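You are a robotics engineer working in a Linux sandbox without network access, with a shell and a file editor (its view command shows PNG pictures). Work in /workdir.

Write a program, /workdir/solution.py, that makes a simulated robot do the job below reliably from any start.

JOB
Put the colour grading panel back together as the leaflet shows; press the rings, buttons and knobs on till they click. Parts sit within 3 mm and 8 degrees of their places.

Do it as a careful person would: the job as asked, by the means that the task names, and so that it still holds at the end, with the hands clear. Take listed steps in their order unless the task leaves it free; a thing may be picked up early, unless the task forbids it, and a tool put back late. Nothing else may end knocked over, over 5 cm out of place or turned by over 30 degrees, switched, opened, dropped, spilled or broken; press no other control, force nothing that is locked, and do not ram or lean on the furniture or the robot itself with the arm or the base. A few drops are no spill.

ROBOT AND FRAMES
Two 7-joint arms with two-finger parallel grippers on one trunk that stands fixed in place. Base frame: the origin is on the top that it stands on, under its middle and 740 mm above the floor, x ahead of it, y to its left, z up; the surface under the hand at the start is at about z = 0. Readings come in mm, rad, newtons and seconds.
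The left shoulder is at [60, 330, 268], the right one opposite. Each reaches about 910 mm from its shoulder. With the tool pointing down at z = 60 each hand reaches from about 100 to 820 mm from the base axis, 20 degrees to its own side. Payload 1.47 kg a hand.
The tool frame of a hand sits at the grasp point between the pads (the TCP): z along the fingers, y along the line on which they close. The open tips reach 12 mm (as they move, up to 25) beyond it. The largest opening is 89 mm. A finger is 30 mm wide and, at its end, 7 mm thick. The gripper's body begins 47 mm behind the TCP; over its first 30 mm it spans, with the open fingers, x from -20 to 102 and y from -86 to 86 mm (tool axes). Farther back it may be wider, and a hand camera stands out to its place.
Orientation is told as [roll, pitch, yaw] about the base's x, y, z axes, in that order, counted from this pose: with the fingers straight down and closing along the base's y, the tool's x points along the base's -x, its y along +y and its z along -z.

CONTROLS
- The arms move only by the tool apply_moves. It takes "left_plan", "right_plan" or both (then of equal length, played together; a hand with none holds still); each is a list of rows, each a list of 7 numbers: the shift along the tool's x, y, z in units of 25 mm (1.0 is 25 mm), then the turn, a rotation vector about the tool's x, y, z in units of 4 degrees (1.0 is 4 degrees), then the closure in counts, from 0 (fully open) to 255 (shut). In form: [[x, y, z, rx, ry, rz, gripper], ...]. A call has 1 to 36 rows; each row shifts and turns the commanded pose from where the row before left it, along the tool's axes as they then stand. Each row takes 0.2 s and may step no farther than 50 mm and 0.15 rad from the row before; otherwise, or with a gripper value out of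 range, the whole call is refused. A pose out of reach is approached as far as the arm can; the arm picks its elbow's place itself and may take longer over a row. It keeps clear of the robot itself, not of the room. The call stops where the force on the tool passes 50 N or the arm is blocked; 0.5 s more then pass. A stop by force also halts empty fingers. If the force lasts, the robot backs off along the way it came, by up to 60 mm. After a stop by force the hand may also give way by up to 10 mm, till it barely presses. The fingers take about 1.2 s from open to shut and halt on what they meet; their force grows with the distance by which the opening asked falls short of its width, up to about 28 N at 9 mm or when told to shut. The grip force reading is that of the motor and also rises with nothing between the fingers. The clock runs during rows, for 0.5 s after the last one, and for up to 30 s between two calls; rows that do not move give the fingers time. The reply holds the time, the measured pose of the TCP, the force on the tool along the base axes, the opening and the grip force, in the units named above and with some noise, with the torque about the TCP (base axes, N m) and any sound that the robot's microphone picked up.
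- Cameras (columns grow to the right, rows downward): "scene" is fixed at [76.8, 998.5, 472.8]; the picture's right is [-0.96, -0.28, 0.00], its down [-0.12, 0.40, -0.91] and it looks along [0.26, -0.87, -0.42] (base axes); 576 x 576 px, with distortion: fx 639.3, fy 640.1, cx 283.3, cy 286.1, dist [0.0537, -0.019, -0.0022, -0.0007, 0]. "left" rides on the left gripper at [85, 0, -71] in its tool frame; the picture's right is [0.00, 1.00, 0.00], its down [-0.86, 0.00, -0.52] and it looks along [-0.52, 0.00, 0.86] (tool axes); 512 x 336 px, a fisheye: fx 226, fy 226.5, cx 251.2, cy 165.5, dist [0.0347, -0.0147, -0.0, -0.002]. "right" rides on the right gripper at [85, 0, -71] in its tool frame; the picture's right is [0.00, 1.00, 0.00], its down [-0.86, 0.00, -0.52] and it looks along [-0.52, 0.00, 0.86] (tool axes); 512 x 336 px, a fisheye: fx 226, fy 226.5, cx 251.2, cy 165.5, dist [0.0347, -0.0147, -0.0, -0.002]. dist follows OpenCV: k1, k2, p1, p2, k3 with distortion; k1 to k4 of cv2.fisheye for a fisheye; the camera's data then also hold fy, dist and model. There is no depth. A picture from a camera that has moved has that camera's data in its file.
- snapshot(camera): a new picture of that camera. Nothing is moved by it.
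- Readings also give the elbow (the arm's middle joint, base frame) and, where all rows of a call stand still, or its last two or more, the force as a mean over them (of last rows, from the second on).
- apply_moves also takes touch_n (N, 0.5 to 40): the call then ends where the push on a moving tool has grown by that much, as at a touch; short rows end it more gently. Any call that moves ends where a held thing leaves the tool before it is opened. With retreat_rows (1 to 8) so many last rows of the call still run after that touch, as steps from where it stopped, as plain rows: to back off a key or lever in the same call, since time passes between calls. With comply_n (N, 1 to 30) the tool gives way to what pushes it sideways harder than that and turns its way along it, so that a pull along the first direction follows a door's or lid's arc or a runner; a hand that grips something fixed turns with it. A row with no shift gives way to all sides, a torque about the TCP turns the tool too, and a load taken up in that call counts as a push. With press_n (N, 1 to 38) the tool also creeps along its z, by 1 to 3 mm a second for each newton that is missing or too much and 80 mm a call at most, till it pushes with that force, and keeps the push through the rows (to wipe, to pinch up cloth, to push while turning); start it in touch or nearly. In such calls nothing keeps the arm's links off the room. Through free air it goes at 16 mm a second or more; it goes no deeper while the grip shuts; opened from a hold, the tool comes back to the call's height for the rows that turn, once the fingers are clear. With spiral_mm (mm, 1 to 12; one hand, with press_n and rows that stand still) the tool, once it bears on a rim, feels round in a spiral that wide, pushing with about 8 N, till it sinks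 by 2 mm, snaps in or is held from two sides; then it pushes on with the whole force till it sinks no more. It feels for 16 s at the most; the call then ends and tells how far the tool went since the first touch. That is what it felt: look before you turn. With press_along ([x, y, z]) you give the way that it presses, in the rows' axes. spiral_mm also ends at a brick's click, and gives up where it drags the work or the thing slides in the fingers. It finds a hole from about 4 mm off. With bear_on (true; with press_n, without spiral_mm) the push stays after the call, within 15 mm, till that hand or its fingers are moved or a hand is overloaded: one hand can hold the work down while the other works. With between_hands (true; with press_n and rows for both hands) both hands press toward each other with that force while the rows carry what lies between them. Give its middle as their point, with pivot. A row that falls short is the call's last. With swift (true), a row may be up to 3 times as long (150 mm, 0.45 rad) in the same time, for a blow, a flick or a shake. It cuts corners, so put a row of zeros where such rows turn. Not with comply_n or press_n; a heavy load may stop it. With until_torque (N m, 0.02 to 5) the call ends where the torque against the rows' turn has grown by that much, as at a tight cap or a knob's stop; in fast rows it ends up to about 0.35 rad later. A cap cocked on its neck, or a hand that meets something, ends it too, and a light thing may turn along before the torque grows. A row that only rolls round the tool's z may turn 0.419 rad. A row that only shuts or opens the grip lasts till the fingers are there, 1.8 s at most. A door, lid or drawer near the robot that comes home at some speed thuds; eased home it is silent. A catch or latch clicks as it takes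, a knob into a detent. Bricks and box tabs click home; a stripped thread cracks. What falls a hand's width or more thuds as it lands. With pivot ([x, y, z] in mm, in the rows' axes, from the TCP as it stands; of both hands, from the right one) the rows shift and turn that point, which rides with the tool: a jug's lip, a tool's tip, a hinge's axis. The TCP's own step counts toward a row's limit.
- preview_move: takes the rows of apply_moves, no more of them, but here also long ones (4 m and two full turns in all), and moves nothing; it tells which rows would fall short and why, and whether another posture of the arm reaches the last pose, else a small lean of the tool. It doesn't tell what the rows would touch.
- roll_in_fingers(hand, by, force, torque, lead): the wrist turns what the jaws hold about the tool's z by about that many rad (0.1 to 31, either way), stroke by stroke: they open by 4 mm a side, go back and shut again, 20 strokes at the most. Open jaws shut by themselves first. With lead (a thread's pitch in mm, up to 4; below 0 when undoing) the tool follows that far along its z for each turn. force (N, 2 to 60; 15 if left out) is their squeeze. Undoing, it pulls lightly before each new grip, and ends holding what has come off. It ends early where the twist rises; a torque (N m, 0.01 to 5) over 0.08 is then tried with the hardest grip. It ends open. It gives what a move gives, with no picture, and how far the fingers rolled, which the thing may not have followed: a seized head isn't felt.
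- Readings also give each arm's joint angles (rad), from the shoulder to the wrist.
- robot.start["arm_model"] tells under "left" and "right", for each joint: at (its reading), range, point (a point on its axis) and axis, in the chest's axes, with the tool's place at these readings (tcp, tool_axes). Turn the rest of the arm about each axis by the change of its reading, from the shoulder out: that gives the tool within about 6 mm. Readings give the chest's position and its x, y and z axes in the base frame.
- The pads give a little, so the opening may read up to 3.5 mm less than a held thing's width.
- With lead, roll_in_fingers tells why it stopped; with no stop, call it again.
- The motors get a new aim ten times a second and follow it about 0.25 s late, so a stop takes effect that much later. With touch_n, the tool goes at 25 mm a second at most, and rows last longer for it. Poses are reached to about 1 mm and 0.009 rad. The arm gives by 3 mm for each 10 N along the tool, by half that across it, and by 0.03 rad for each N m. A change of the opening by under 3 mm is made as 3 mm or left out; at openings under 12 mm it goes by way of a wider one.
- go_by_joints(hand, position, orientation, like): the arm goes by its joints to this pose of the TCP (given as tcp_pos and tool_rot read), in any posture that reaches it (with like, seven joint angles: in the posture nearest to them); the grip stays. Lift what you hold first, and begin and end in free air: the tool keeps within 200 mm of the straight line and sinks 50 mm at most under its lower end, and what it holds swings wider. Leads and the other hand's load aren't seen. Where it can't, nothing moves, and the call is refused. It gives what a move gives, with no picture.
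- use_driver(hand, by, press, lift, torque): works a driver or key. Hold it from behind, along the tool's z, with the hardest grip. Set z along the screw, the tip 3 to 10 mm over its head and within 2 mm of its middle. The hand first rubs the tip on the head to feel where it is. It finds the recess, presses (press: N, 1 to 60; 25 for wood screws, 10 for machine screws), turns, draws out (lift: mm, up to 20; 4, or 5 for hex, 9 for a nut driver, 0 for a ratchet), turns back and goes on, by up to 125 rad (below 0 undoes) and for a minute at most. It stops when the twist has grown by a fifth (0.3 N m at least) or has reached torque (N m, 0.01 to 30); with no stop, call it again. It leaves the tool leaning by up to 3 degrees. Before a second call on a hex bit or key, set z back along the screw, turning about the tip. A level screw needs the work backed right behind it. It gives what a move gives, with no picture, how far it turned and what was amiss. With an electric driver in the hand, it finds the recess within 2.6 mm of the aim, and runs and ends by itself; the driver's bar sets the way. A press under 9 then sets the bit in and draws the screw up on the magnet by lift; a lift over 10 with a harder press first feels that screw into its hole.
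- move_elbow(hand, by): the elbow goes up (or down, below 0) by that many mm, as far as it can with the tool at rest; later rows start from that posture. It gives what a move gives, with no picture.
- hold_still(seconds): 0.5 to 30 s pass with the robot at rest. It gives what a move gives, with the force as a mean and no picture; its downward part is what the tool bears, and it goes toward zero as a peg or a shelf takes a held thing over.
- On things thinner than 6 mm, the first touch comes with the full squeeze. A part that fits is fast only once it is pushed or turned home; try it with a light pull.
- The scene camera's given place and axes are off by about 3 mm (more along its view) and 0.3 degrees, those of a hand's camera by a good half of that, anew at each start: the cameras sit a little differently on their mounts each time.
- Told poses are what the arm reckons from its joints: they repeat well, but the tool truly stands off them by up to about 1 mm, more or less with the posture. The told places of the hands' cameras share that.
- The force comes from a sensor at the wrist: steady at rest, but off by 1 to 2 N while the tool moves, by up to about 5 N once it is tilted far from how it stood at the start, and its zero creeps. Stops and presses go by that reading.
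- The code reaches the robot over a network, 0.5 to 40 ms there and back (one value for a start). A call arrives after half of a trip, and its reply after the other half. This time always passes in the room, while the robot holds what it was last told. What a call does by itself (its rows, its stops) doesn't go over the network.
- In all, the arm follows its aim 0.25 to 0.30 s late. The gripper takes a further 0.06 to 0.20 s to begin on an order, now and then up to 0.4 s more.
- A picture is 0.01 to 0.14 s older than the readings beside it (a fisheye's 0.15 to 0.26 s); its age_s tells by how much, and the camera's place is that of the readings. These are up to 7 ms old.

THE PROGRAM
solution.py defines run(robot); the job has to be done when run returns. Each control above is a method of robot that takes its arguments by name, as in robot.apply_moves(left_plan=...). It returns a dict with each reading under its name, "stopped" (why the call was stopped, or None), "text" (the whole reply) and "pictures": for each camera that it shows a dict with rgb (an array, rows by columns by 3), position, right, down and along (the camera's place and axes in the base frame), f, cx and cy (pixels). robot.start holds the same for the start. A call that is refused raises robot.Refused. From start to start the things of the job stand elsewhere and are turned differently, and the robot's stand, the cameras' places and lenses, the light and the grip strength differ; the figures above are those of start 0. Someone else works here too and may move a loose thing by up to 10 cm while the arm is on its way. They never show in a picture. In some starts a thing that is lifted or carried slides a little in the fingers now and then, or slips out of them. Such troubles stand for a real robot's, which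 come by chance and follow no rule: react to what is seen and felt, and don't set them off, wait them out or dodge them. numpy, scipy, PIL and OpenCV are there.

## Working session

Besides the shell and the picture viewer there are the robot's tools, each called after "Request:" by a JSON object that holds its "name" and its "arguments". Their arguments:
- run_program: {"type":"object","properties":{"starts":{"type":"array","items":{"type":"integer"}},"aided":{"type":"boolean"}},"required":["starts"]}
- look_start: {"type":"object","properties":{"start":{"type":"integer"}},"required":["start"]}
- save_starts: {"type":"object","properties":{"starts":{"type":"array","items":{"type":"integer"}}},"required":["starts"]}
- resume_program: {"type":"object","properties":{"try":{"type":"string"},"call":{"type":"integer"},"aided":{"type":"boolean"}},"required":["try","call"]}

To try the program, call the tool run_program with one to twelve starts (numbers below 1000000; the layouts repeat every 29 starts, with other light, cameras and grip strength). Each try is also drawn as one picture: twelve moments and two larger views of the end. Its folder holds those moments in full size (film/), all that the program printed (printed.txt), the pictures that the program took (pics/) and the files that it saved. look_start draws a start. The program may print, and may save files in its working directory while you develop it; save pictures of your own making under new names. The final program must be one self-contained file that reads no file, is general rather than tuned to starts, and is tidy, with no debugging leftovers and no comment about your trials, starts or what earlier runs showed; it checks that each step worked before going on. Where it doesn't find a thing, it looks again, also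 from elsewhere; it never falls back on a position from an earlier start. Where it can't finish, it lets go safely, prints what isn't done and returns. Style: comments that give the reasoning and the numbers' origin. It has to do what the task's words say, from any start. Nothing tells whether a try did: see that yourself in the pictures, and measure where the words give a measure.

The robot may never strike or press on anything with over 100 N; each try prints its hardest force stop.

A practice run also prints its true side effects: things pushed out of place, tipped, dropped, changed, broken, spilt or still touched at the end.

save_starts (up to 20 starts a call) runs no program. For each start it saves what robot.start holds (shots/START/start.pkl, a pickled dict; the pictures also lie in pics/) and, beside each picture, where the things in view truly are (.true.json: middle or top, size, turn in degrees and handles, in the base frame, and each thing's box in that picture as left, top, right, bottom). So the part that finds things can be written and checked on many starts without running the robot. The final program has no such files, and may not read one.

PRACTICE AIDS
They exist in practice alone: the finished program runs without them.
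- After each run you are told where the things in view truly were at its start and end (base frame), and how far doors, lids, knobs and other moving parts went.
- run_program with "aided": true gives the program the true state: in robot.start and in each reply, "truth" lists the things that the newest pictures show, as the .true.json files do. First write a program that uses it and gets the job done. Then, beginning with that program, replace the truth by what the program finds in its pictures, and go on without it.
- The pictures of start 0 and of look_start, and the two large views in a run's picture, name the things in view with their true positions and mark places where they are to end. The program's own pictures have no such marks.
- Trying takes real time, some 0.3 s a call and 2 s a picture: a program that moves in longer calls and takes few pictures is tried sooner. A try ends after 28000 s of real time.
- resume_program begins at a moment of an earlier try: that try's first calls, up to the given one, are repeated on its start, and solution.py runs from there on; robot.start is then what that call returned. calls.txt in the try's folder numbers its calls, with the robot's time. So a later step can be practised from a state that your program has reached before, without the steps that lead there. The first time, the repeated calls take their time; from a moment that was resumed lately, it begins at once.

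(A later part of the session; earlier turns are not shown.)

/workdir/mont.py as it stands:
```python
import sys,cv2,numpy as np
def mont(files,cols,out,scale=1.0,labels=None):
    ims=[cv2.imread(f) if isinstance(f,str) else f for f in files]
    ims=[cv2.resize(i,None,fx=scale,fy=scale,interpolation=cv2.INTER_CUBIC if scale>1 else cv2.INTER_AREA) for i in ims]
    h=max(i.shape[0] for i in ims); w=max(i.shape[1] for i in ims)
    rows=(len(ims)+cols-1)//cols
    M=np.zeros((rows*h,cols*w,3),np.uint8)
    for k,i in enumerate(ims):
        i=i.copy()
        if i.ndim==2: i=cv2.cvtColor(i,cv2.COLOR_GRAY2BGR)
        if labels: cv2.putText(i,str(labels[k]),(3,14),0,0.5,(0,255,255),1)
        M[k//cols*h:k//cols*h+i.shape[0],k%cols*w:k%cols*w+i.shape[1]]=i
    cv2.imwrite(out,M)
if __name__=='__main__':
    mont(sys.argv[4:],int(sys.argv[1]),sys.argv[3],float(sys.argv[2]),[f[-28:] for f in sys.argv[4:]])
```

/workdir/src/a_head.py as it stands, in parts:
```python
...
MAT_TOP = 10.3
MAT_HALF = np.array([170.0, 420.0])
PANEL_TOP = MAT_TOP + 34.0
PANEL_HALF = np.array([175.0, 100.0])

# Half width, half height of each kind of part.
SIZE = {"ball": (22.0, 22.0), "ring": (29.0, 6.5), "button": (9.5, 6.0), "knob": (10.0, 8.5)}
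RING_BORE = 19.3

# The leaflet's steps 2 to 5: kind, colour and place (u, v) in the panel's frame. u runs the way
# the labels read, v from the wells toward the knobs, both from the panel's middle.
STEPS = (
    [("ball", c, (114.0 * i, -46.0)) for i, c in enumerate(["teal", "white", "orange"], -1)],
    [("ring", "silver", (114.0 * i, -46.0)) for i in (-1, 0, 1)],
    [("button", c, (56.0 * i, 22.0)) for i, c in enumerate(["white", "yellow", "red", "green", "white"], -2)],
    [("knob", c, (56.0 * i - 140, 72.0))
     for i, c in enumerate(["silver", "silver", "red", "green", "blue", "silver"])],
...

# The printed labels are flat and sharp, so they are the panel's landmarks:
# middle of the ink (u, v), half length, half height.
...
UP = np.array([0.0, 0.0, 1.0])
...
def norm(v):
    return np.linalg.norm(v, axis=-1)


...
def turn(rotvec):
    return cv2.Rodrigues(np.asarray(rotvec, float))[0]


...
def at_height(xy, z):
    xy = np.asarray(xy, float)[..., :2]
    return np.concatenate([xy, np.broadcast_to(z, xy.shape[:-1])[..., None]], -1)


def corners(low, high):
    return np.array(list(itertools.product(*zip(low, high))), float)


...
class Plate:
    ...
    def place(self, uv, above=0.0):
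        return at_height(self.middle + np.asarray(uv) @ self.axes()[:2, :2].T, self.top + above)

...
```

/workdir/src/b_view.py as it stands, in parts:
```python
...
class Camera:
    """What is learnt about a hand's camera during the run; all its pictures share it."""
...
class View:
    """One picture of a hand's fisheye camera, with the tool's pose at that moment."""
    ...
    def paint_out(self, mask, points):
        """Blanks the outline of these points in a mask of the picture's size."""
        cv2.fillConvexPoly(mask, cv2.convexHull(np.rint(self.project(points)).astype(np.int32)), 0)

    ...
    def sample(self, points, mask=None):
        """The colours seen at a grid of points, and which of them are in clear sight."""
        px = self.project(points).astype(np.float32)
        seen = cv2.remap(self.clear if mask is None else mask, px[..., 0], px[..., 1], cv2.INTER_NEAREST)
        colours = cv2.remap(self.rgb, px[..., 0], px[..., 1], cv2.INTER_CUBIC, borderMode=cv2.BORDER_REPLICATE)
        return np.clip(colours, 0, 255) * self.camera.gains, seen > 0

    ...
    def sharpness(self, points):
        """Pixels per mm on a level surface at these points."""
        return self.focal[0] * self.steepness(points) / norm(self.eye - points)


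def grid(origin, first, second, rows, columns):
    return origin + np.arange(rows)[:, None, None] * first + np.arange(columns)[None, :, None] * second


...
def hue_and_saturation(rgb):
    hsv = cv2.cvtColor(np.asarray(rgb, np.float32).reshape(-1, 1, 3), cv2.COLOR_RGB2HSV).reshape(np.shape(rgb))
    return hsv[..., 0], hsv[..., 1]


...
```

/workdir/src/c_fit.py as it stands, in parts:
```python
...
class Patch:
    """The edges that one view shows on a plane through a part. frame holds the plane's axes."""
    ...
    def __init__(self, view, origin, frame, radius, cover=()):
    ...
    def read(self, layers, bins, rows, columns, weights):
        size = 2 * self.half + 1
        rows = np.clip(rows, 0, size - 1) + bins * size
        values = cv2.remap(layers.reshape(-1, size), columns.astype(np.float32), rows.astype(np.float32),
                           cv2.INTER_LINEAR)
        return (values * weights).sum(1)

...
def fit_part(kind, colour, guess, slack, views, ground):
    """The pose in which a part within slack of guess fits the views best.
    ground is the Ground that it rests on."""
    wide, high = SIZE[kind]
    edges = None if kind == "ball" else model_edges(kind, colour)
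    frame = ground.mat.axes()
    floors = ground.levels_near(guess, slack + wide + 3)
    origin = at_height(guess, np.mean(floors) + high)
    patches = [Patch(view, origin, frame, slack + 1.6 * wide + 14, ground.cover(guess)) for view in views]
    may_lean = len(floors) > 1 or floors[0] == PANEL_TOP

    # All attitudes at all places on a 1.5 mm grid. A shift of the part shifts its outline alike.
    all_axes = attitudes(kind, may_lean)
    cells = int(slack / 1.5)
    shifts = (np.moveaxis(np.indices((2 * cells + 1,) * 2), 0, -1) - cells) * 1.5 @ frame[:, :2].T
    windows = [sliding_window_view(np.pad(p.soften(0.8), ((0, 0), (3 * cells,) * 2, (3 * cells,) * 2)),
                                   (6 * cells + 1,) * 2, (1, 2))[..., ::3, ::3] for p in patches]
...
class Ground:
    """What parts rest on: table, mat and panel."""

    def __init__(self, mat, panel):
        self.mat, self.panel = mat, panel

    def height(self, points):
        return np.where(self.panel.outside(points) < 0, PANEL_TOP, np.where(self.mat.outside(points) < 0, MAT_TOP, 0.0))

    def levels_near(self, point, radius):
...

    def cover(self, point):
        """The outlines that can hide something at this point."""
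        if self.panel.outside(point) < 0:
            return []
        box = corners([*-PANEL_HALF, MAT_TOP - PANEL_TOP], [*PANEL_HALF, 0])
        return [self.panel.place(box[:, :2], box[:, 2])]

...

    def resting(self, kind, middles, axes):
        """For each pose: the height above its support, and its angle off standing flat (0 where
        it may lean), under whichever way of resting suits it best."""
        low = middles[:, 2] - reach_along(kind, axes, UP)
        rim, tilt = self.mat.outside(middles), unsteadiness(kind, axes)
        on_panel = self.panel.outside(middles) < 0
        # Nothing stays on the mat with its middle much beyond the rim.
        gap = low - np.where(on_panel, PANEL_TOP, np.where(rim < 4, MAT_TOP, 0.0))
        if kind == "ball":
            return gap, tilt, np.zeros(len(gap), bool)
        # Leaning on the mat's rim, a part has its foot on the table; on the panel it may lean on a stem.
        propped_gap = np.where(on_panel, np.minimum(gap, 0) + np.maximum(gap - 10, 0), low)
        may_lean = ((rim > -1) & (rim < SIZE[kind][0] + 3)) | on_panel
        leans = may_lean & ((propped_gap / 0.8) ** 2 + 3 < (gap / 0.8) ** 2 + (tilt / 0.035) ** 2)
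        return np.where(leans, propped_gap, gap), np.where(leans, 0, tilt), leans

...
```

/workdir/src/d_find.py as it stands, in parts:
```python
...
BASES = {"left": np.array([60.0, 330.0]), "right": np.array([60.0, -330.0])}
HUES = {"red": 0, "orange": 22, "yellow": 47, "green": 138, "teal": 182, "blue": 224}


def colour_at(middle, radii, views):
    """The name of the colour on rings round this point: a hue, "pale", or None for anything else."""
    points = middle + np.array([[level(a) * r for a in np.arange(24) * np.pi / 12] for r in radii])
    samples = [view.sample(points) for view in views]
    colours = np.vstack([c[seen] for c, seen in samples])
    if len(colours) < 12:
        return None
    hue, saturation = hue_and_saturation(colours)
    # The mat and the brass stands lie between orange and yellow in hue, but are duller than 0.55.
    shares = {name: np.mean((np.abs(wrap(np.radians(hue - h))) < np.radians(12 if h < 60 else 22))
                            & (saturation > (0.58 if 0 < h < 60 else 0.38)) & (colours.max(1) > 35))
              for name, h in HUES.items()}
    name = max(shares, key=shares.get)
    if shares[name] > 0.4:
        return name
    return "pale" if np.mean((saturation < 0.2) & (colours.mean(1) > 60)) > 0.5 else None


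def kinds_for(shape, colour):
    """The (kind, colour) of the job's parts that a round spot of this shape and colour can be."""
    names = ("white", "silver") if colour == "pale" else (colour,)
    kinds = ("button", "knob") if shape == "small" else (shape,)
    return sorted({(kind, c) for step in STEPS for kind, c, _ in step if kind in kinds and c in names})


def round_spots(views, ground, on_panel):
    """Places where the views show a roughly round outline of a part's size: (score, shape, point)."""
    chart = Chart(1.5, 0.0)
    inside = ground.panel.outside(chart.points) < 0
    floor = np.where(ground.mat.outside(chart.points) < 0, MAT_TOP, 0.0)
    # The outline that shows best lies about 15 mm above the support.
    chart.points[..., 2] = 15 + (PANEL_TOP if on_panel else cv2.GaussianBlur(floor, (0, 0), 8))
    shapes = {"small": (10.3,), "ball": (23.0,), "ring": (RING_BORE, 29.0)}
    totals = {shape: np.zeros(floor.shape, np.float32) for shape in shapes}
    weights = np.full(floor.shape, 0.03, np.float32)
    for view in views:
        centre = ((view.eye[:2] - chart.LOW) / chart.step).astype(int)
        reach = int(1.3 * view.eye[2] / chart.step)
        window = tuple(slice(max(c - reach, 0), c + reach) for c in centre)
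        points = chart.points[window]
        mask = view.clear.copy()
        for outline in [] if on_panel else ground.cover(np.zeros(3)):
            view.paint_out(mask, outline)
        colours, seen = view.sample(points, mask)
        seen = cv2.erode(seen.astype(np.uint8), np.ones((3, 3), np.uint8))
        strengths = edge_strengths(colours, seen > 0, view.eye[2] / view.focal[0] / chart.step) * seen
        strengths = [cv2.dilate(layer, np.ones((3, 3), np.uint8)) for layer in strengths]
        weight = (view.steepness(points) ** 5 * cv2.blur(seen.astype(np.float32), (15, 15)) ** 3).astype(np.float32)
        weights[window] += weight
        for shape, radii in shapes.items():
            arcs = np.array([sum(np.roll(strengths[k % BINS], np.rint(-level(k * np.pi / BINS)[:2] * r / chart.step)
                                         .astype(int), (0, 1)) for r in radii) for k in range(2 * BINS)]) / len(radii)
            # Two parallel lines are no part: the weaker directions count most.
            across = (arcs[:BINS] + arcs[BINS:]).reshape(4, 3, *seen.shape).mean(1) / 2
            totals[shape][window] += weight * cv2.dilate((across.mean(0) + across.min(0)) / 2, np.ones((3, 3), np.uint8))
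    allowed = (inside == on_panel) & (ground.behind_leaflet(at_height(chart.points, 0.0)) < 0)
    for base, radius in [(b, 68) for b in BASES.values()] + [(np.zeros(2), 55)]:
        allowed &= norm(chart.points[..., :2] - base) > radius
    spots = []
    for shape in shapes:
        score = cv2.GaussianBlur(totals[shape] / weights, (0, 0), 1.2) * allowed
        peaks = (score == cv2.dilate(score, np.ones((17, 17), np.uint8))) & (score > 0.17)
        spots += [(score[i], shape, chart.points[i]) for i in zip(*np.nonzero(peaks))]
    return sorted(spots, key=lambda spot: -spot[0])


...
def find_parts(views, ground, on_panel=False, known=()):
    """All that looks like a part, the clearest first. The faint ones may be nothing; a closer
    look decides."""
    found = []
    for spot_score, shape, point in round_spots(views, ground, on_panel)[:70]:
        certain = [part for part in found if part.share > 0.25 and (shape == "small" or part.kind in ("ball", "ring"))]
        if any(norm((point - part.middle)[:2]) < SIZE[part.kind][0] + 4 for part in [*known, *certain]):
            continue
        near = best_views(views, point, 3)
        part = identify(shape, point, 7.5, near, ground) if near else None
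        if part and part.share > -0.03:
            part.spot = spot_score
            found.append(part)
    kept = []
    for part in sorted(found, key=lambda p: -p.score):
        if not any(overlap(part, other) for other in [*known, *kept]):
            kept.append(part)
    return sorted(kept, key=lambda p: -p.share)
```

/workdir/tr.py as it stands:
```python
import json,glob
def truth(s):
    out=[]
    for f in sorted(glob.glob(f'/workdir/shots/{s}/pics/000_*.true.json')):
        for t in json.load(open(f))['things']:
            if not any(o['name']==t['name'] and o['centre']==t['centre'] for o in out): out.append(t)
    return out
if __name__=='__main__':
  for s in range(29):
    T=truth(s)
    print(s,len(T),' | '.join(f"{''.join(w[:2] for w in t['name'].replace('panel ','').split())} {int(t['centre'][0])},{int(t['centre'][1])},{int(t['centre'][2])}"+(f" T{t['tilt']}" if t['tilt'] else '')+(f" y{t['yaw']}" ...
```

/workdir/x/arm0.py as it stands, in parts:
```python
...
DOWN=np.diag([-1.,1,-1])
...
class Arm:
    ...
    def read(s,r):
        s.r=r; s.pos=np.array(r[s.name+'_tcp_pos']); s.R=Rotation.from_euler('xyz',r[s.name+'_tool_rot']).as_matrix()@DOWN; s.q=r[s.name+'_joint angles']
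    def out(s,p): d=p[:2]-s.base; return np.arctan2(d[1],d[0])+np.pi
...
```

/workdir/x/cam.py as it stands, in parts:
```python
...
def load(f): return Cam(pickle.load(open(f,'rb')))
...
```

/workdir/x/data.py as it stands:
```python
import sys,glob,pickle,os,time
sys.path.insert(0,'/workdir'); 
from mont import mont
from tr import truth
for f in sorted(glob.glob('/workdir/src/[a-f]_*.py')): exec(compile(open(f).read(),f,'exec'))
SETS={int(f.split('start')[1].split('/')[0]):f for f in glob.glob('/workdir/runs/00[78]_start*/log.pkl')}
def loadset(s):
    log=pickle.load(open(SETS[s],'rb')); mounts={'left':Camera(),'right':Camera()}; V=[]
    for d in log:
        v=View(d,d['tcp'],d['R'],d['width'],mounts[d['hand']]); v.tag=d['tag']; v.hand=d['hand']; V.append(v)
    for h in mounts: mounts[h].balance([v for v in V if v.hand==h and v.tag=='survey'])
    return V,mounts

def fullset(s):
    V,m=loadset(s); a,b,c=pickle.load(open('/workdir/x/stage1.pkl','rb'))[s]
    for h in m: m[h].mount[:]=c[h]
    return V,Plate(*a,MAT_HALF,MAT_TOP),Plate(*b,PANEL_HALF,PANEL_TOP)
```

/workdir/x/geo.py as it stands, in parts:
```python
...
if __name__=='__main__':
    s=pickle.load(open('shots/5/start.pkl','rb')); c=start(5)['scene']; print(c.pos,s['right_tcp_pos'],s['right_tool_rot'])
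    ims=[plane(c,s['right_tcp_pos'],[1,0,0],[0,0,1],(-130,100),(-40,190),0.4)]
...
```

View /workdir/v/a.png

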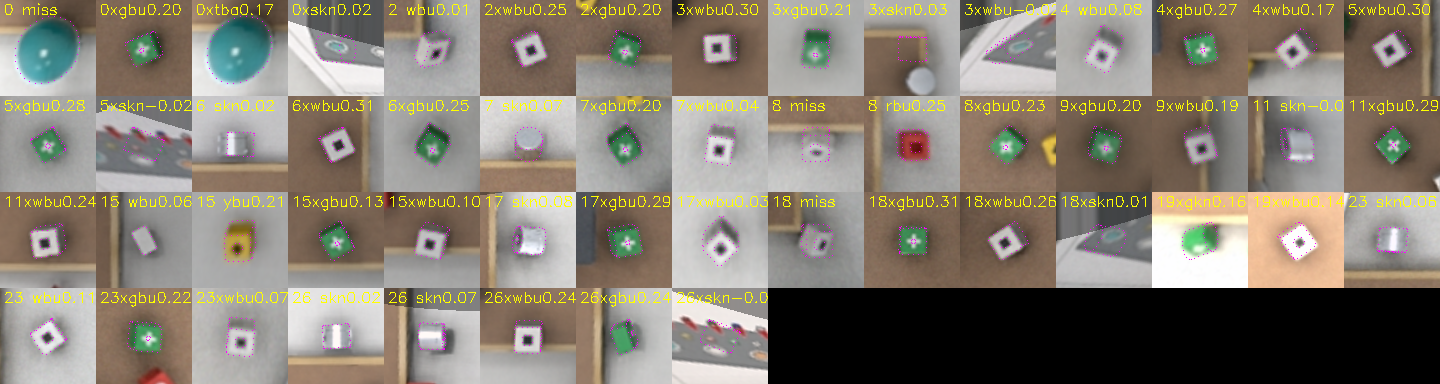

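```bash
cd /workdir && python3 - <<'E'
p='/workdir/src/c_fit.py'; s=open(p).read()
a=s.index('    def cover(self, point)'); b=s.index('    def resting')
s=s[:a]+'''    def cover(self, on_panel):
        """The outlines of what can hide a part or be taken for one: the leaflet (in strips, since
        the fisheye bends its edges) and, for parts beside it, the panel."""
        foot = MAT_HALF[0] + LEAFLET_GAP + 6
        outlines = [self.mat.place([(foot + h * np.tan(LEAFLET_LEAN), y + side) for h in (0, 250) for side in (0, 46)],
                                   np.array([0, 0, 250, 250]) - MAT_TOP) for y in np.arange(-4, 4) * 46]
        if not on_panel:
            for u, v in itertools.product(np.arange(-2, 2) * PANEL_HALF[0] / 2, (-PANEL_HALF[1], 0)):
                box = corners([u, v, MAT_TOP - PANEL_TOP], [u + PANEL_HALF[0] / 2, v + PANEL_HALF[1], 0])
                outlines.append(self.panel.place(box[:, :2], box[:, 2]))
        return outlines

    def behind_leaflet(self, points):
        """How far these points lie behind the leaflet's face (below 0: clear of it)."""
        local = self.mat.local(points)
        behind = ((local[..., 0] - MAT_HALF[0] - LEAFLET_GAP) * np.cos(LEAFLET_LEAN)
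                  - points[..., 2] * np.sin(LEAFLET_LEAN))
        return np.minimum(behind, np.minimum(184 - np.abs(local[..., 1]), 255 - points[..., 2]))

'''+s[b:]
s=s.replace("ground.cover(guess)) for view in views]","cover) for view in views]").replace("    patches = [Patch(view, origin, frame, slack","    cover = ground.cover(floors[0] == PANEL_TOP)\n    patches = [Patch(view, origin, frame, slack")
open(p,'w').write(s)
p='/workdir/src/a_head.py'; s=open(p).read()
s=s.replace("PANEL_HALF = np.array([175.0, 100.0])\n","PANEL_HALF = np.array([175.0, 100.0])\n# The leaflet (360 by 250 mm) stands behind the middle of the mat's far side and leans back.\nLEAFLET_GAP, LEAFLET_LEAN = 36.0, 0.52\n")
open(p,'w').write(s)
p='/workdir/src/d_find.py'; s=open(p).read()
s=s.replace("for outline in [] if on_panel else ground.cover(np.zeros(3)):","for outline in ground.cover(on_panel):")
s=s.replace('''shapes = {"small": (10.3,), "ball"''','''shapes = {"small": (10.3,), "sign": (3.6,), "ball"''')
s=s.replace('''    spots = []
    for shape in shapes:
''','''    # A white button's black sign often shows better than its outline.
    totals["small"] = np.maximum(totals["small"], (totals["small"] + cv2.dilate(totals.pop("sign"), None)) / 2)
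    spots = []
    for shape in totals:
''')
s=s.replace("part.share > -0.03","part.share > -0.1")
s=s.replace("7.5, near","7.5 if shape == 'small' else 12, near")
open(p,'w').write(s)
E
python3 x/t7.py
```

```text
0 15 11.2s min 0.18  EXTRA gbu0.20/0.64 skn0.10/0.33 skn-0.03/0.25 skn-0.07/0.54 skn-0.08/0.28
2 15 9.6s min 0.01 white button T39 as white button T47 e1.6 sh0.01 sp0.39 EXTRA wbu0.25/0.67 gbu0.20/0.65 skn-0.06/0.27 skn-0.09/0.27
3 15 9.1s min 0.23  EXTRA wbu0.30/0.63 gbu0.21/0.63 skn0.03/0.31 skn0.00/0.35
4 15 9.3s min 0.08 white button T0 as white button T0 e0.6 sh0.08 sp0.55 EXTRA gbu0.27/0.67 wbu0.17/0.58 skn-0.05/0.27 skn-0.06/0.34
5 15 8.8s min 0.24  EXTRA wbu0.30/0.69 gbu0.28/0.73 skn-0.03/0.28
6 15 8.2s min 0.02 silver knob T90 as silver knob T90 e5.7 sh0.02 sp0.47 EXTRA wbu0.31/0.68 gbu0.25/0.66
7 15 10.3s min 0.07 silver knob T33 as silver knob T32 e0.9 sh0.07 sp0.48 EXTRA gbu0.20/0.71 wbu0.04/0.53
8 15 8.3s min 0.25 MISSING white button [ 183. -209.   12.] T34|red button T180 as red button T0 e1.3 sh0.25 sp0.70 EXTRA gbu0.23/0.68
9 15 10.6s min 0.14  EXTRA gbu0.20/0.69 wbu0.19/0.60 wbu-0.01/0.34 skn-0.10/0.26
11 15 9.1s min -0.01 silver knob T90 as silver knob T90 e2.3 sh-0.01 sp0.41 EXTRA gbu0.29/0.72 wbu0.25/0.61
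15 15 6.9s min 0.06 white button T90 as white button T90 e2.0 sh0.06 sp0.45|yellow button T0 as yellow button T0 e4.2 sh0.21 sp0.63 EXTRA gbu0.13/0.64 wbu0.10/0.55
17 15 7.6s min 0.08 silver knob T90 as silver knob T90 e0.4 sh0.08 sp0.44 EXTRA gbu0.29/0.69 wbu0.02/0.54 skn-0.10/0.27
18 15 9.0s min -0.03 white button T33 as white button T34 e0.9 sh-0.03 sp0.42 EXTRA gbu0.31/0.69 wbu0.26/0.67 skn0.02/0.37
19 15 7.0s min 0.18 MISSING yellow button [ 253. -568.    6.] T0 EXTRA gkn0.16/0.68 wbu0.14/0.73 wbu0.00/0.33
23 15 8.8s min 0.06 silver knob T90 as silver knob T90 e0.6 sh0.06 sp0.39|white button T0 as white button T0 e0.7 sh0.11 sp0.61 EXTRA gbu0.22/0.68 wbu0.07/0.58 skn-0.07/0.27 skn-0.08/0.34 skn-0.08/0.30 skn-0.08/0.28
26 15 11.1s min 0.02 silver knob T90 as silver knob T90 e1.1 sh0.02 sp0.48|silver knob T90 as silver knob T90 e0.8 sh0.07 sp0.43 EXTRA wbu0.24/0.60 gbu0.24/0.66 skn0.07/0.27 wbu-0.04/0.29 skn-0.04/0.30
```

View /workdir/v/a.png

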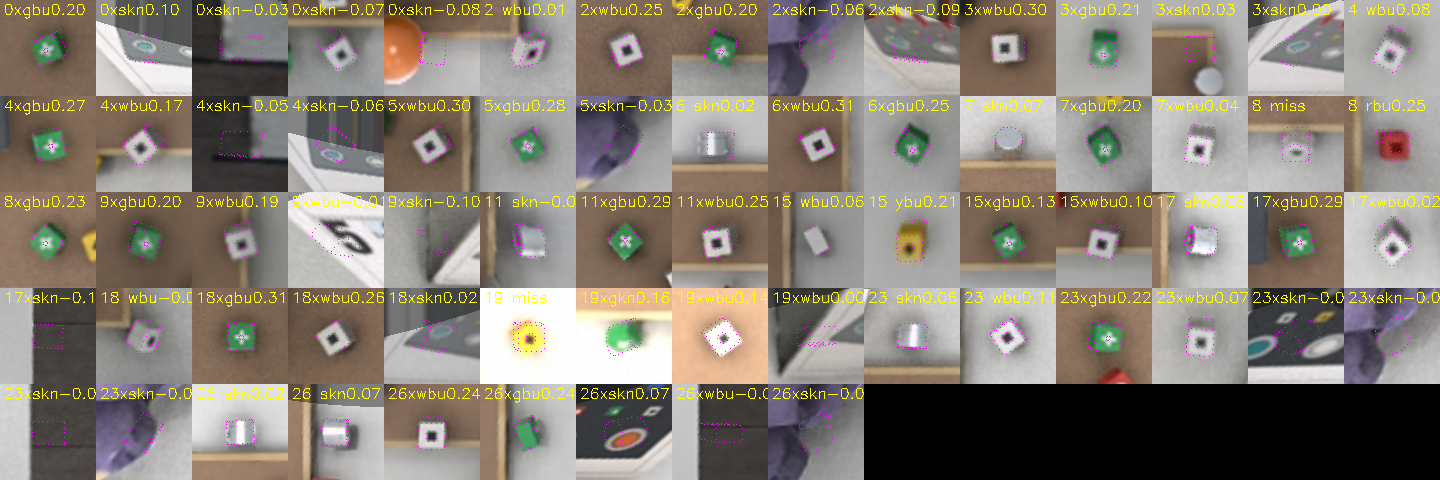

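```bash
cd /workdir && cat > x/t6.py <<'E'
exec(open('/workdir/x/data.py').read())
ims=[]
for s,idx in ((0,(1,2,7)),(23,(2,6,7)),(9,(1,2,7)),(8,(4,8,9))):
    V,mat,pan=fullset(s); G=Ground(mat,pan); sv=[v for v in V if v.tag=='survey']
    for i in idx:
        v=sv[i]; m=v.clear.copy()
        for o in G.cover(False): v.paint_out(m,o)
        im=v.rgb[...,::-1].copy(); im[m==0]=im[m==0]*0.7+[0,0,60]; ims.append(im.astype(np.uint8))
mont(ims,3,'v/a.png',0.95)
E
python3 x/t6.py
```

```text
(no output)
```

View /workdir/v/a.png

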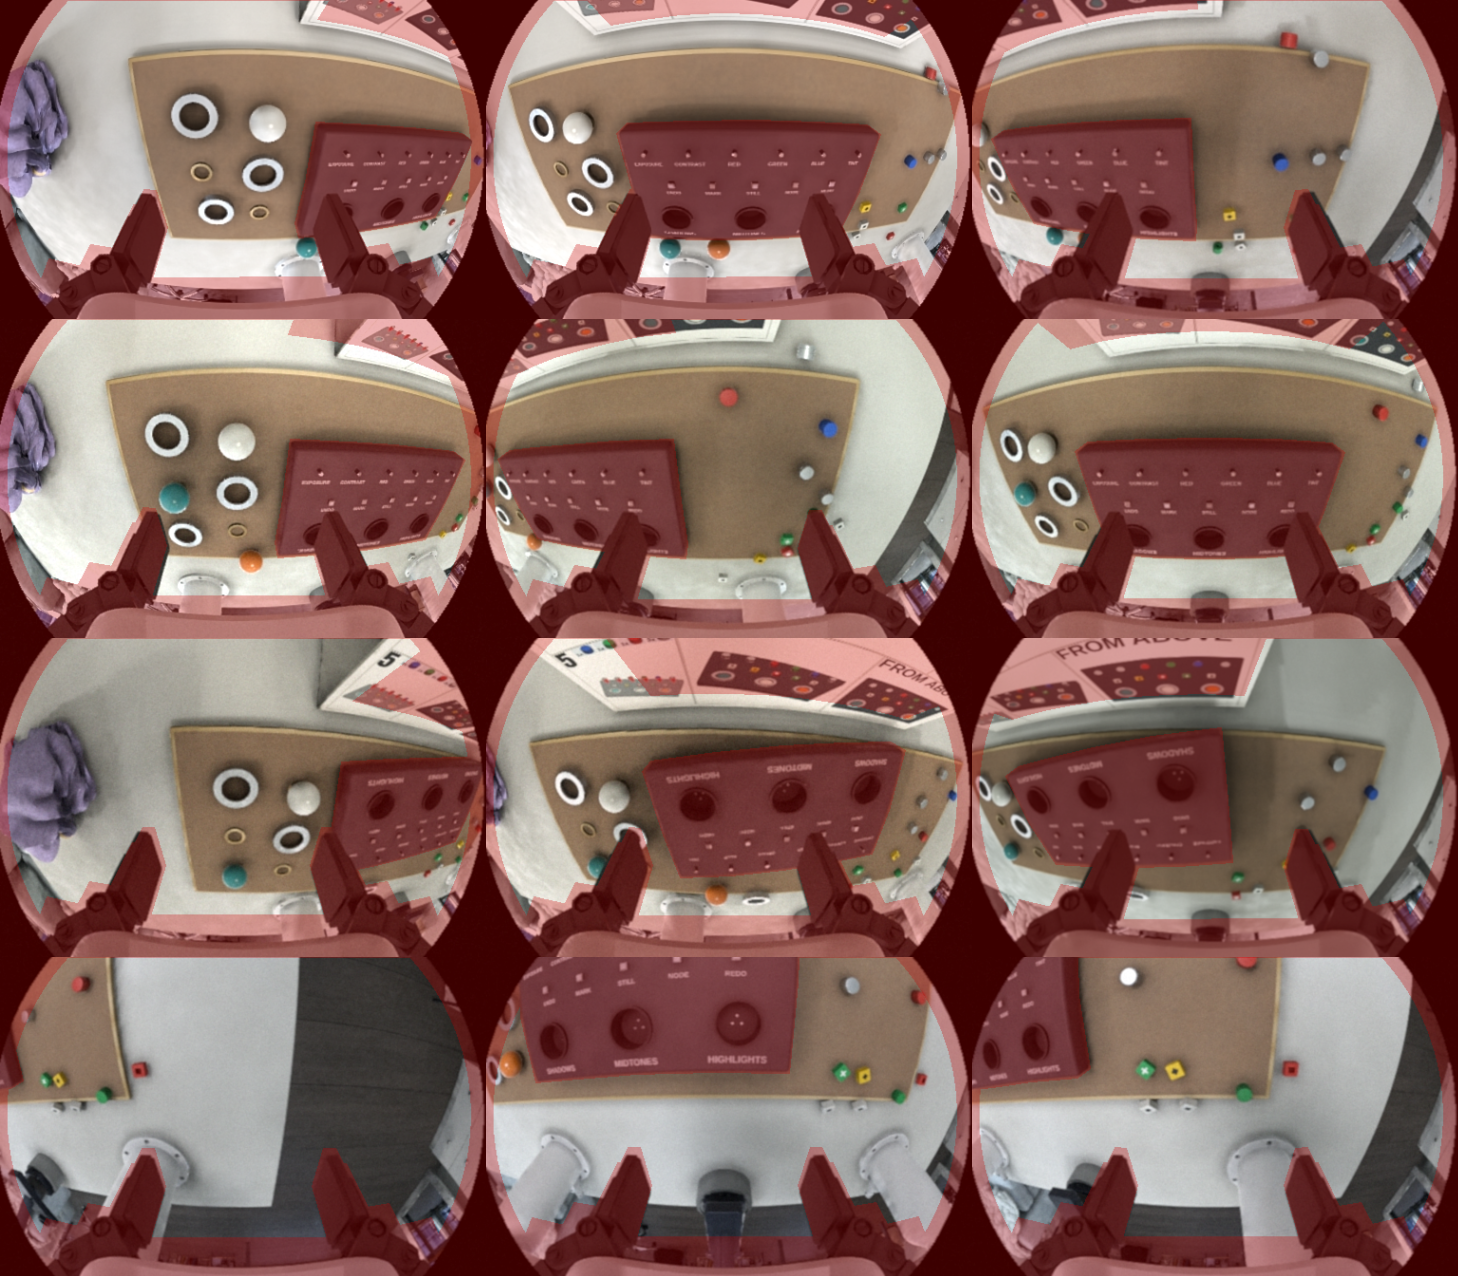

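```bash
cd /workdir && python3 mont.py 3 0.9 v/a.png runs/003_start0/leaf[1-5].png; python3 - <<'E'
import pickle
d=pickle.load(open('/workdir/runs/003_start0/leaf1.pkl','rb')); print(type(d), d.keys() if hasattr(d,'keys') else len(d))
for i in range(1,6):
    d=pickle.load(open(f'/workdir/runs/003_start0/leaf{i}.pkl','rb')); print(d.get('position'),d.get('along'))
E
```

```text
<class 'dict'> dict_keys(['position', 'right', 'down', 'along', 'f', 'cx', 'cy', 'fy', 'dist', 'model', 'age_s', 'rgb', 'read'])
[340.2 130.2 218.9] [ 0.875  -0.0041 -0.484 ]
[412.9 110.  149.3] [ 0.8749  0.0016 -0.4842]
[449.8 110.1 258.9] [ 0.8774 -0.0067 -0.4798]
[451.6 269.4 259. ] [ 0.8779 -0.0026 -0.4788]
[410.9 271.6 149.5] [ 0.8763 -0.0014 -0.4817]
```

View /workdir/v/a.png

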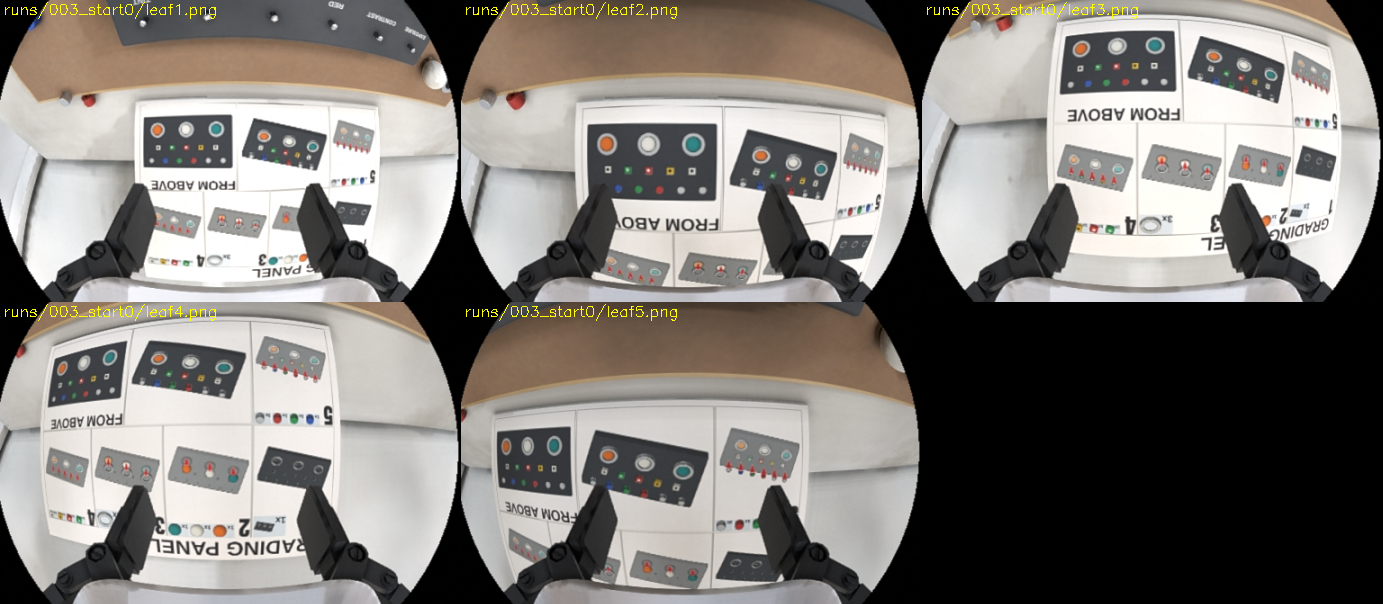

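```bash
cd /workdir && cat > x/t6.py <<'E'
exec(open('/workdir/x/data.py').read())
from scipy.optimize import minimize
V=[]
for i in range(1,6):
    d=pickle.load(open(f'/workdir/runs/003_start0/leaf{i}.pkl','rb')); r=d['read']
    h='right' if 'right_tcp_pos' in r and norm(np.array(r['right_tcp_pos'])-d['position'])<130 else 'left'
    V.append(View(d,np.array(r[h+'_tcp_pos']),Rotation.from_euler('xyz',r[h+'_tool_rot']).as_matrix()@DOWN,89,Camera()))
def plane(x,step,y0=400,ny=400,h0=300,nh=320):
    up=turn(UP*x[2])@np.array([np.sin(x[1]),0,np.cos(x[1])]); rt=turn(UP*x[2])@np.array([0,-1.,0])
    return grid(np.array([x[0],200,0])+up*h0-rt*(y0-200),-up*step,rt*step,int(nh/step),int(ny/step))
def cost(x):
    P=plane(x*[1,.01,.01],2,370,340,260,240); S=[v.sample(P) for v in V]; c=0;n=0
    G=[cv2.GaussianBlur(s[0].mean(-1),(0,0),1.5) for s in S]
    for i in range(5):
        for j in range(i):
            m=S[i][1]&S[j][1]; c+=np.abs(G[i]-G[j])[m].sum(); n+=m.sum()
    return c/n
r=minimize(cost,[565,52,0],method='Nelder-Mead',options=dict(initial_simplex=[[565,52,0],[575,52,0],[565,58,0],[565,52,3]])); print(r.x,r.fun)
P=plane(r.x*[1,.01,.01],0.33333); im=np.zeros(P.shape); w=np.zeros(P.shape[:2])
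for v in V:
    c,s=v.sample(P); q=s/norm(P-v.eye)**8; im+=c*q[...,None]; w+=q
im=(im/(w[...,None]+1e-30))[...,::-1].astype(np.uint8).copy()
for k in range(0,1200,150): cv2.line(im,(k,0),(k,12),(0,0,255)); cv2.putText(im,str(k//3-200),(k,25),0,.5,(0,0,255))
for k in range(0,960,150): cv2.line(im,(0,k),(12,k),(0,0,255)); cv2.putText(im,str(300-k//3),(14,k+5),0,.5,(0,0,255))
cv2.imwrite('v/a.png',im)
E
python3 x/t6.py
```

```text
[ 5.59830644e+02  5.13747782e+01 -4.80347964e-01] 20.06766580076639
```

View /workdir/v/a.png

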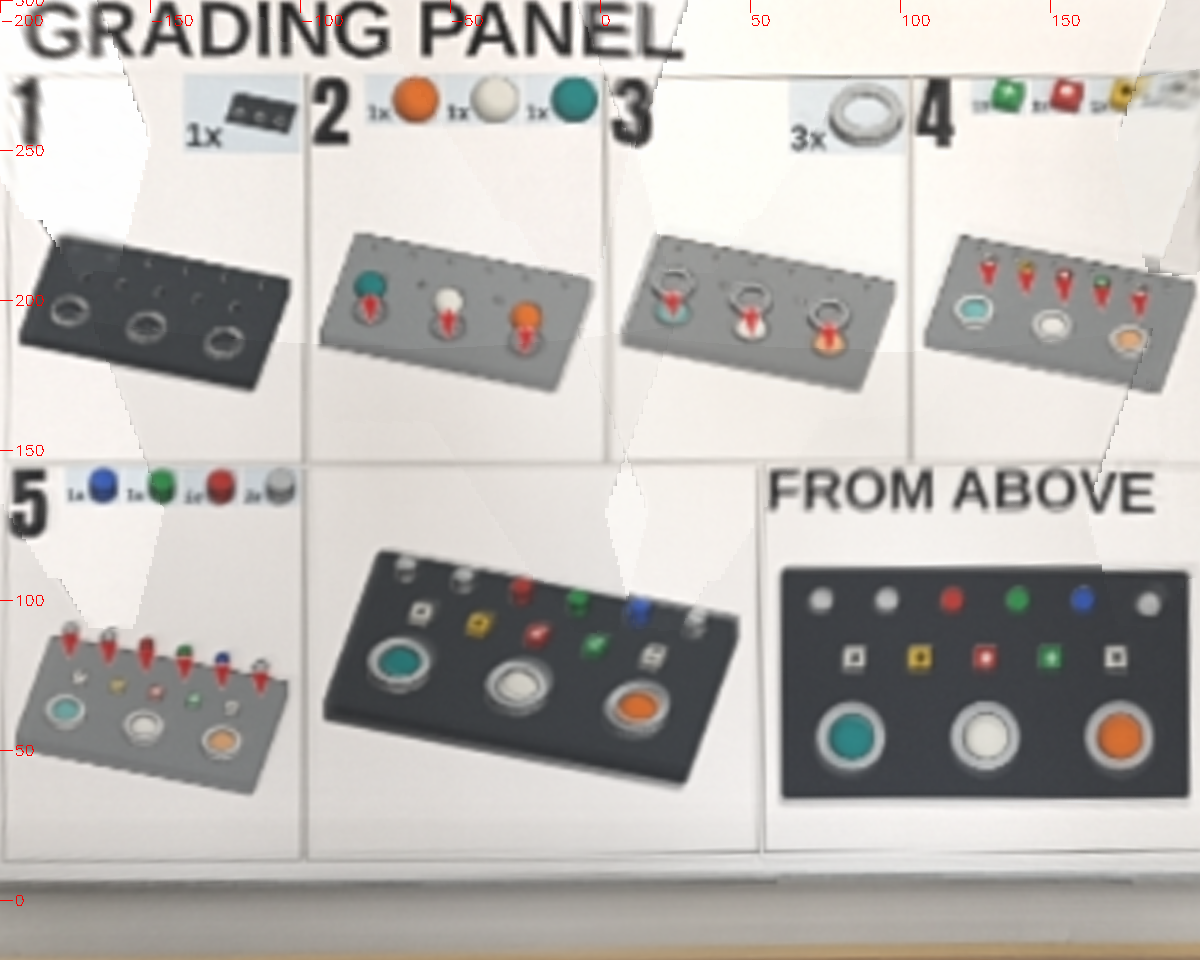

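```bash
cd /workdir && python3 - <<'E'
p='/workdir/src/a_head.py'; s=open(p).read()
s=s.replace("# The leaflet (360 by 250 mm) stands behind the middle of the mat's far side and leans back.\nLEAFLET_GAP, LEAFLET_LEAN = 36.0, 0.52\n","")
a=s.index("# The leaflet's steps 2 to 5"); b=s.index("# The printed labels")
s=s[:a]+'''# The leaflet's steps 2 to 5, in its order: the kit's parts of each kind, and their seats (u, v) in
# the panel's frame. u runs the way the labels read, v from the wells toward the knobs.
KIT = {"ball": ["teal", "white", "orange"],
       "ring": ["silver"] * 3,
       "button": ["white", "yellow", "red", "green", "white"],
       "knob": ["silver", "silver", "red", "green", "blue", "silver"]}
SEATS = {"ball": [(114.0 * i, -46.0) for i in (-1, 0, 1)],
         "ring": [(114.0 * i, -46.0) for i in (-1, 0, 1)],
         "button": [(56.0 * i, 22.0) for i in range(-2, 3)],
         "knob": [(56.0 * i - 140, 72.0) for i in range(6)]}
HUES = {"red": 0, "orange": 22, "yellow": 49, "green": 138, "teal": 182, "blue": 224}     # degrees

'''+s[b:]
open(p,'w').write(s)

p='/workdir/src/b_view.py'; s=open(p).read()
s+='''# ---------------------------------------------------------------- the leaflet
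@dataclass
class Leaflet:
    """It stands behind the mat and leans back. On it, a runs to the right and h up its face."""
    foot: np.ndarray
    yaw: float
    LEAN, HALF_WIDTH, LENGTH = 0.515, 212.0, 320.0
    # Its picture "from above": the panel's middle (a, h) and the scale.
    PLAN, SCALE = np.array([128.3, 72.0]), 0.393

    def axes(self):
        """Columns: a, h, and the normal that points behind it."""
        return turn(UP * self.yaw) @ turn([0, self.LEAN, 0]) @ np.array([[0, 0, 1], [-1, 0, 0], [0, 1, 0.0]])

    def place(self, ah):
        return at_height(self.foot, 0.0) + np.asarray(ah) @ self.axes()[:, :2].T

    def inside(self, points):
        """How deep these points lie in the leaflet and its stand (below 0: clear of them)."""
        a, h, behind = np.moveaxis((points - at_height(self.foot, 0.0)) @ self.axes(), -1, 0)
        return np.minimum(np.minimum(behind, self.HALF_WIDTH - np.abs(a)), self.LENGTH * np.cos(self.LEAN) - points[..., 2])

    def outlines(self):
        """Its face in tiles, since the fisheye bends long edges."""
        return [self.place(corners([a, h], [a + 53, h + 78]))
                for a in np.arange(-4, 4) * 53 for h in 10 + np.arange(4) * 78]


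def leaflet_print():
    """The bottom row of the leaflet's pictures, a cell to a mm from (a, h) = (-205, 20): 1 is paper."""
    sheet = np.ones((106, 410), np.float32)
    for shade, outline in ((0.45, [(-183, 88), (-104, 73), (-116, 35), (-195, 50)]),
                           (0.0, [(-73, 117), (46, 94), (29, 38), (-92, 62)]),
                           (0.0, [(61, 34), (196, 34), (196, 110), (61, 110)])):
        cv2.fillConvexPoly(sheet, np.array(outline) + (205, -20), shade)
    for kind, seats in SEATS.items():
        for seat in seats:
            spot = np.rint(Leaflet.PLAN + np.array(seat) * Leaflet.SCALE + (205, -20)).astype(int)
            cv2.circle(sheet, spot, round(SIZE[kind][0] * Leaflet.SCALE), 0.6, -1)
    return sheet


def find_leaflet(views, mat):
    """The leaflet's place, or None: where its print agrees best with the views."""
    sheet = leaflet_print()

    def agreement(x, step):
        cells = np.moveaxis(np.indices(sheet.shape)[::-1], 0, -1)[step // 2::step, step // 2::step] + (-205, 20)
        wanted = cv2.GaussianBlur(sheet, (0, 0), step / 2)[step // 2::step, step // 2::step]
        points, total = Leaflet(x[:2], x[2]).place(cells), 0.0
        for view in views:
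            colours, seen = view.sample(points)
            if seen.sum() > 20:
                grey, model = (v[seen] - v[seen].mean() for v in (colours.mean(-1), wanted))
                fit = grey @ model / (norm(grey) * norm(model) + 1e-6)
                total += (fit - 0.3) * (seen * view.sharpness(points)).mean()
        return total

    views = sorted(views, key=lambda v: -v.sample(Leaflet(mat.place((MAT_HALF[0] + 35, 0))[:2], mat.yaw).place(
        grid(np.array([-200.0, 30]), np.array([0, 20.0]), np.array([40.0, 0]), 5, 11)))[1].sum())[:4]
    x = max((np.r_[mat.place((MAT_HALF[0] + back, side))[:2], mat.yaw]
             for back in range(0, 121, 12) for side in range(-150, 151, 15)), key=lambda x: agreement(x, 10))
    for mm, step in [(8, 6), (4, 4), (4, 4), (2, 3), (2, 3), (1, 2), (0.5, 2)]:
        x = max((x + np.array(d) * [mm, mm, mm / 300] for d in itertools.product((-1, 0, 1), repeat=3)),
                key=lambda x: agreement(x, step))
    return Leaflet(x[:2], x[2]) if agreement(x, 2) > 0.08 else None


def read_leaflet(view, leaflet):
    """The colour that the picture "from above" shows at each seat, kind by kind, or None if
    this view doesn't tell it clearly."""
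    plan = {}
    for kind, seats in SEATS.items():
        dots = grid(np.full(2, -0.6), np.array([0.3, 0]), np.array([0, 0.3]), 5, 5).reshape(-1, 2) * SIZE[kind][0]
        colours, seen = view.sample(leaflet.place(leaflet.PLAN + (np.array(seats)[:, None] + dots) * leaflet.SCALE))
        if not seen.all():
            return None
        hue, saturation = hue_and_saturation(colours.mean(1))

        def agreement(order):
            return sum(saturation[i] * np.cos(np.radians(hue[i] - HUES[c])) for i, c in enumerate(order) if c in HUES)

        best, *others = sorted(set(itertools.permutations(KIT[kind])), key=agreement, reverse=True)
        if others and agreement(best) - agreement(others[0]) < 0.05:
            return None
        plan[kind] = list(best)
    return plan


'''
open(p,'w').write(s)

p='/workdir/src/c_fit.py'; s=open(p).read()
a=s.index('    def cover(self, on_panel)'); b=s.index('    def resting')
s=s[:a]+'''    def cover(self, on_panel):
        """The outlines of what can hide a part or be taken for one: the leaflet and, for parts
        beside it, the panel."""
        tiles = [corners([u, v, MAT_TOP - PANEL_TOP], [u + PANEL_HALF[0] / 2, v + PANEL_HALF[1], 0])
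                 for u in np.arange(-2, 2) * PANEL_HALF[0] / 2 for v in (-PANEL_HALF[1], 0) if not on_panel]
        return self.leaflet.outlines() + [self.panel.place(tile[:, :2], tile[:, 2]) for tile in tiles]

'''+s[b:]
s=s.replace('''    def __init__(self, mat, panel):
        self.mat, self.panel = mat, panel''','''    def __init__(self, mat, panel, leaflet):
        self.mat, self.panel, self.leaflet = mat, panel, leaflet''').replace('"""What parts rest on: table, mat and panel."""','"""What parts rest on or against: table, mat, panel and leaflet."""')
open(p,'w').write(s)
p='/workdir/src/d_find.py'; s=open(p).read()
s=s.replace('HUES = {"red": 0, "orange": 22, "yellow": 47, "green": 138, "teal": 182, "blue": 224}\n','')
s=s.replace("ground.behind_leaflet(at_height(chart.points, 0.0)) < 0","ground.leaflet.inside(at_height(chart.points, 0.0)) < 0")
s=s.replace("sorted({(kind, c) for step in STEPS for kind, c, _ in step if kind in kinds and c in names})","[(kind, c) for kind in kinds for c in names if c in KIT[kind]]")
s=s.replace("np.radians(12 if h < 60 else 22))","np.radians(13 if h < 60 else 22))").replace("(saturation > (0.58 if 0 < h < 60 else 0.38))","(saturation > np.where((hue > 12) & (hue < 44), 0.58, 0.38))")
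s=s.replace("# The mat and the brass stands lie between orange and yellow in hue, but are duller than 0.55.","# The mat and the brass stands have the orange ball's hue, but are duller than 0.55.")
open(p,'w').write(s)
E
cat > x/t8.py <<'E'
exec(open('/workdir/x/data.py').read())
out={}; ims=[]
for s in sorted(SETS):
    V,mat,pan=fullset(s); sv=[v for v in V if v.tag=='survey']; t0=time.time()
    L=find_leaflet(sv,mat); 
    if L is None: print(s,None); continue
    print(s,(mat.local(L.foot)-[170,0]).round(1),round(np.degrees(L.yaw),1),'%.1f'%(time.time()-t0),[read_leaflet(v,L)==KIT for v in V if read_leaflet(v,L)]); out[s]=(L.foot,L.yaw)
    P=L.place(grid(np.array([-230.,130]),np.array([0,-1.]),np.array([1.,0]),150,460)); im=np.zeros(P.shape); w=np.zeros(P.shape[:2])
    for v in sv:
        c,sn=v.sample(P); q=sn/norm(P-v.eye)**8; im+=c*q[...,None]; w+=q
    im=np.clip(im/(w[...,None]+1e-30),0,255)[...,::-1].astype(np.uint8).copy(); cv2.rectangle(im,(291,20),(426,96),(255,0,255)); ims.append(im)
pickle.dump(out,open('x/leaf.pkl','wb')); mont(ims,3,'v/a.png')
E
python3 x/t8.py
```

```text
0 [28.   1.5] -0.3 1.0 []
2 [25.5 10. ] -0.2 0.9 []
3 [23. 34.] -0.2 0.9 []
4 [15.5 18. ] -1.1 0.9 []
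5 [24.  19.5] 1.4 0.9 []
6 [ 13.5 -16. ] -0.1 1.0 []
7 [23.  30.5] 0.6 1.0 []
8 [ 25. -21.] -1.7 0.9 []
9 [23.5 27. ] -0.8 0.9 [True]
11 [28.5  9. ] -0.5 0.9 []
15 [ 29.5 -19. ] 0.7 0.9 []
17 [30.   7.5] -1.1 0.9 []
18 [25. 56.] -1.8 1.0 []
19 [16.  2.] 1.0 0.9 []
23 [ 21.  -83.5] 1.1 0.8 []
26 [14. 11.] -0.1 0.9 []
```

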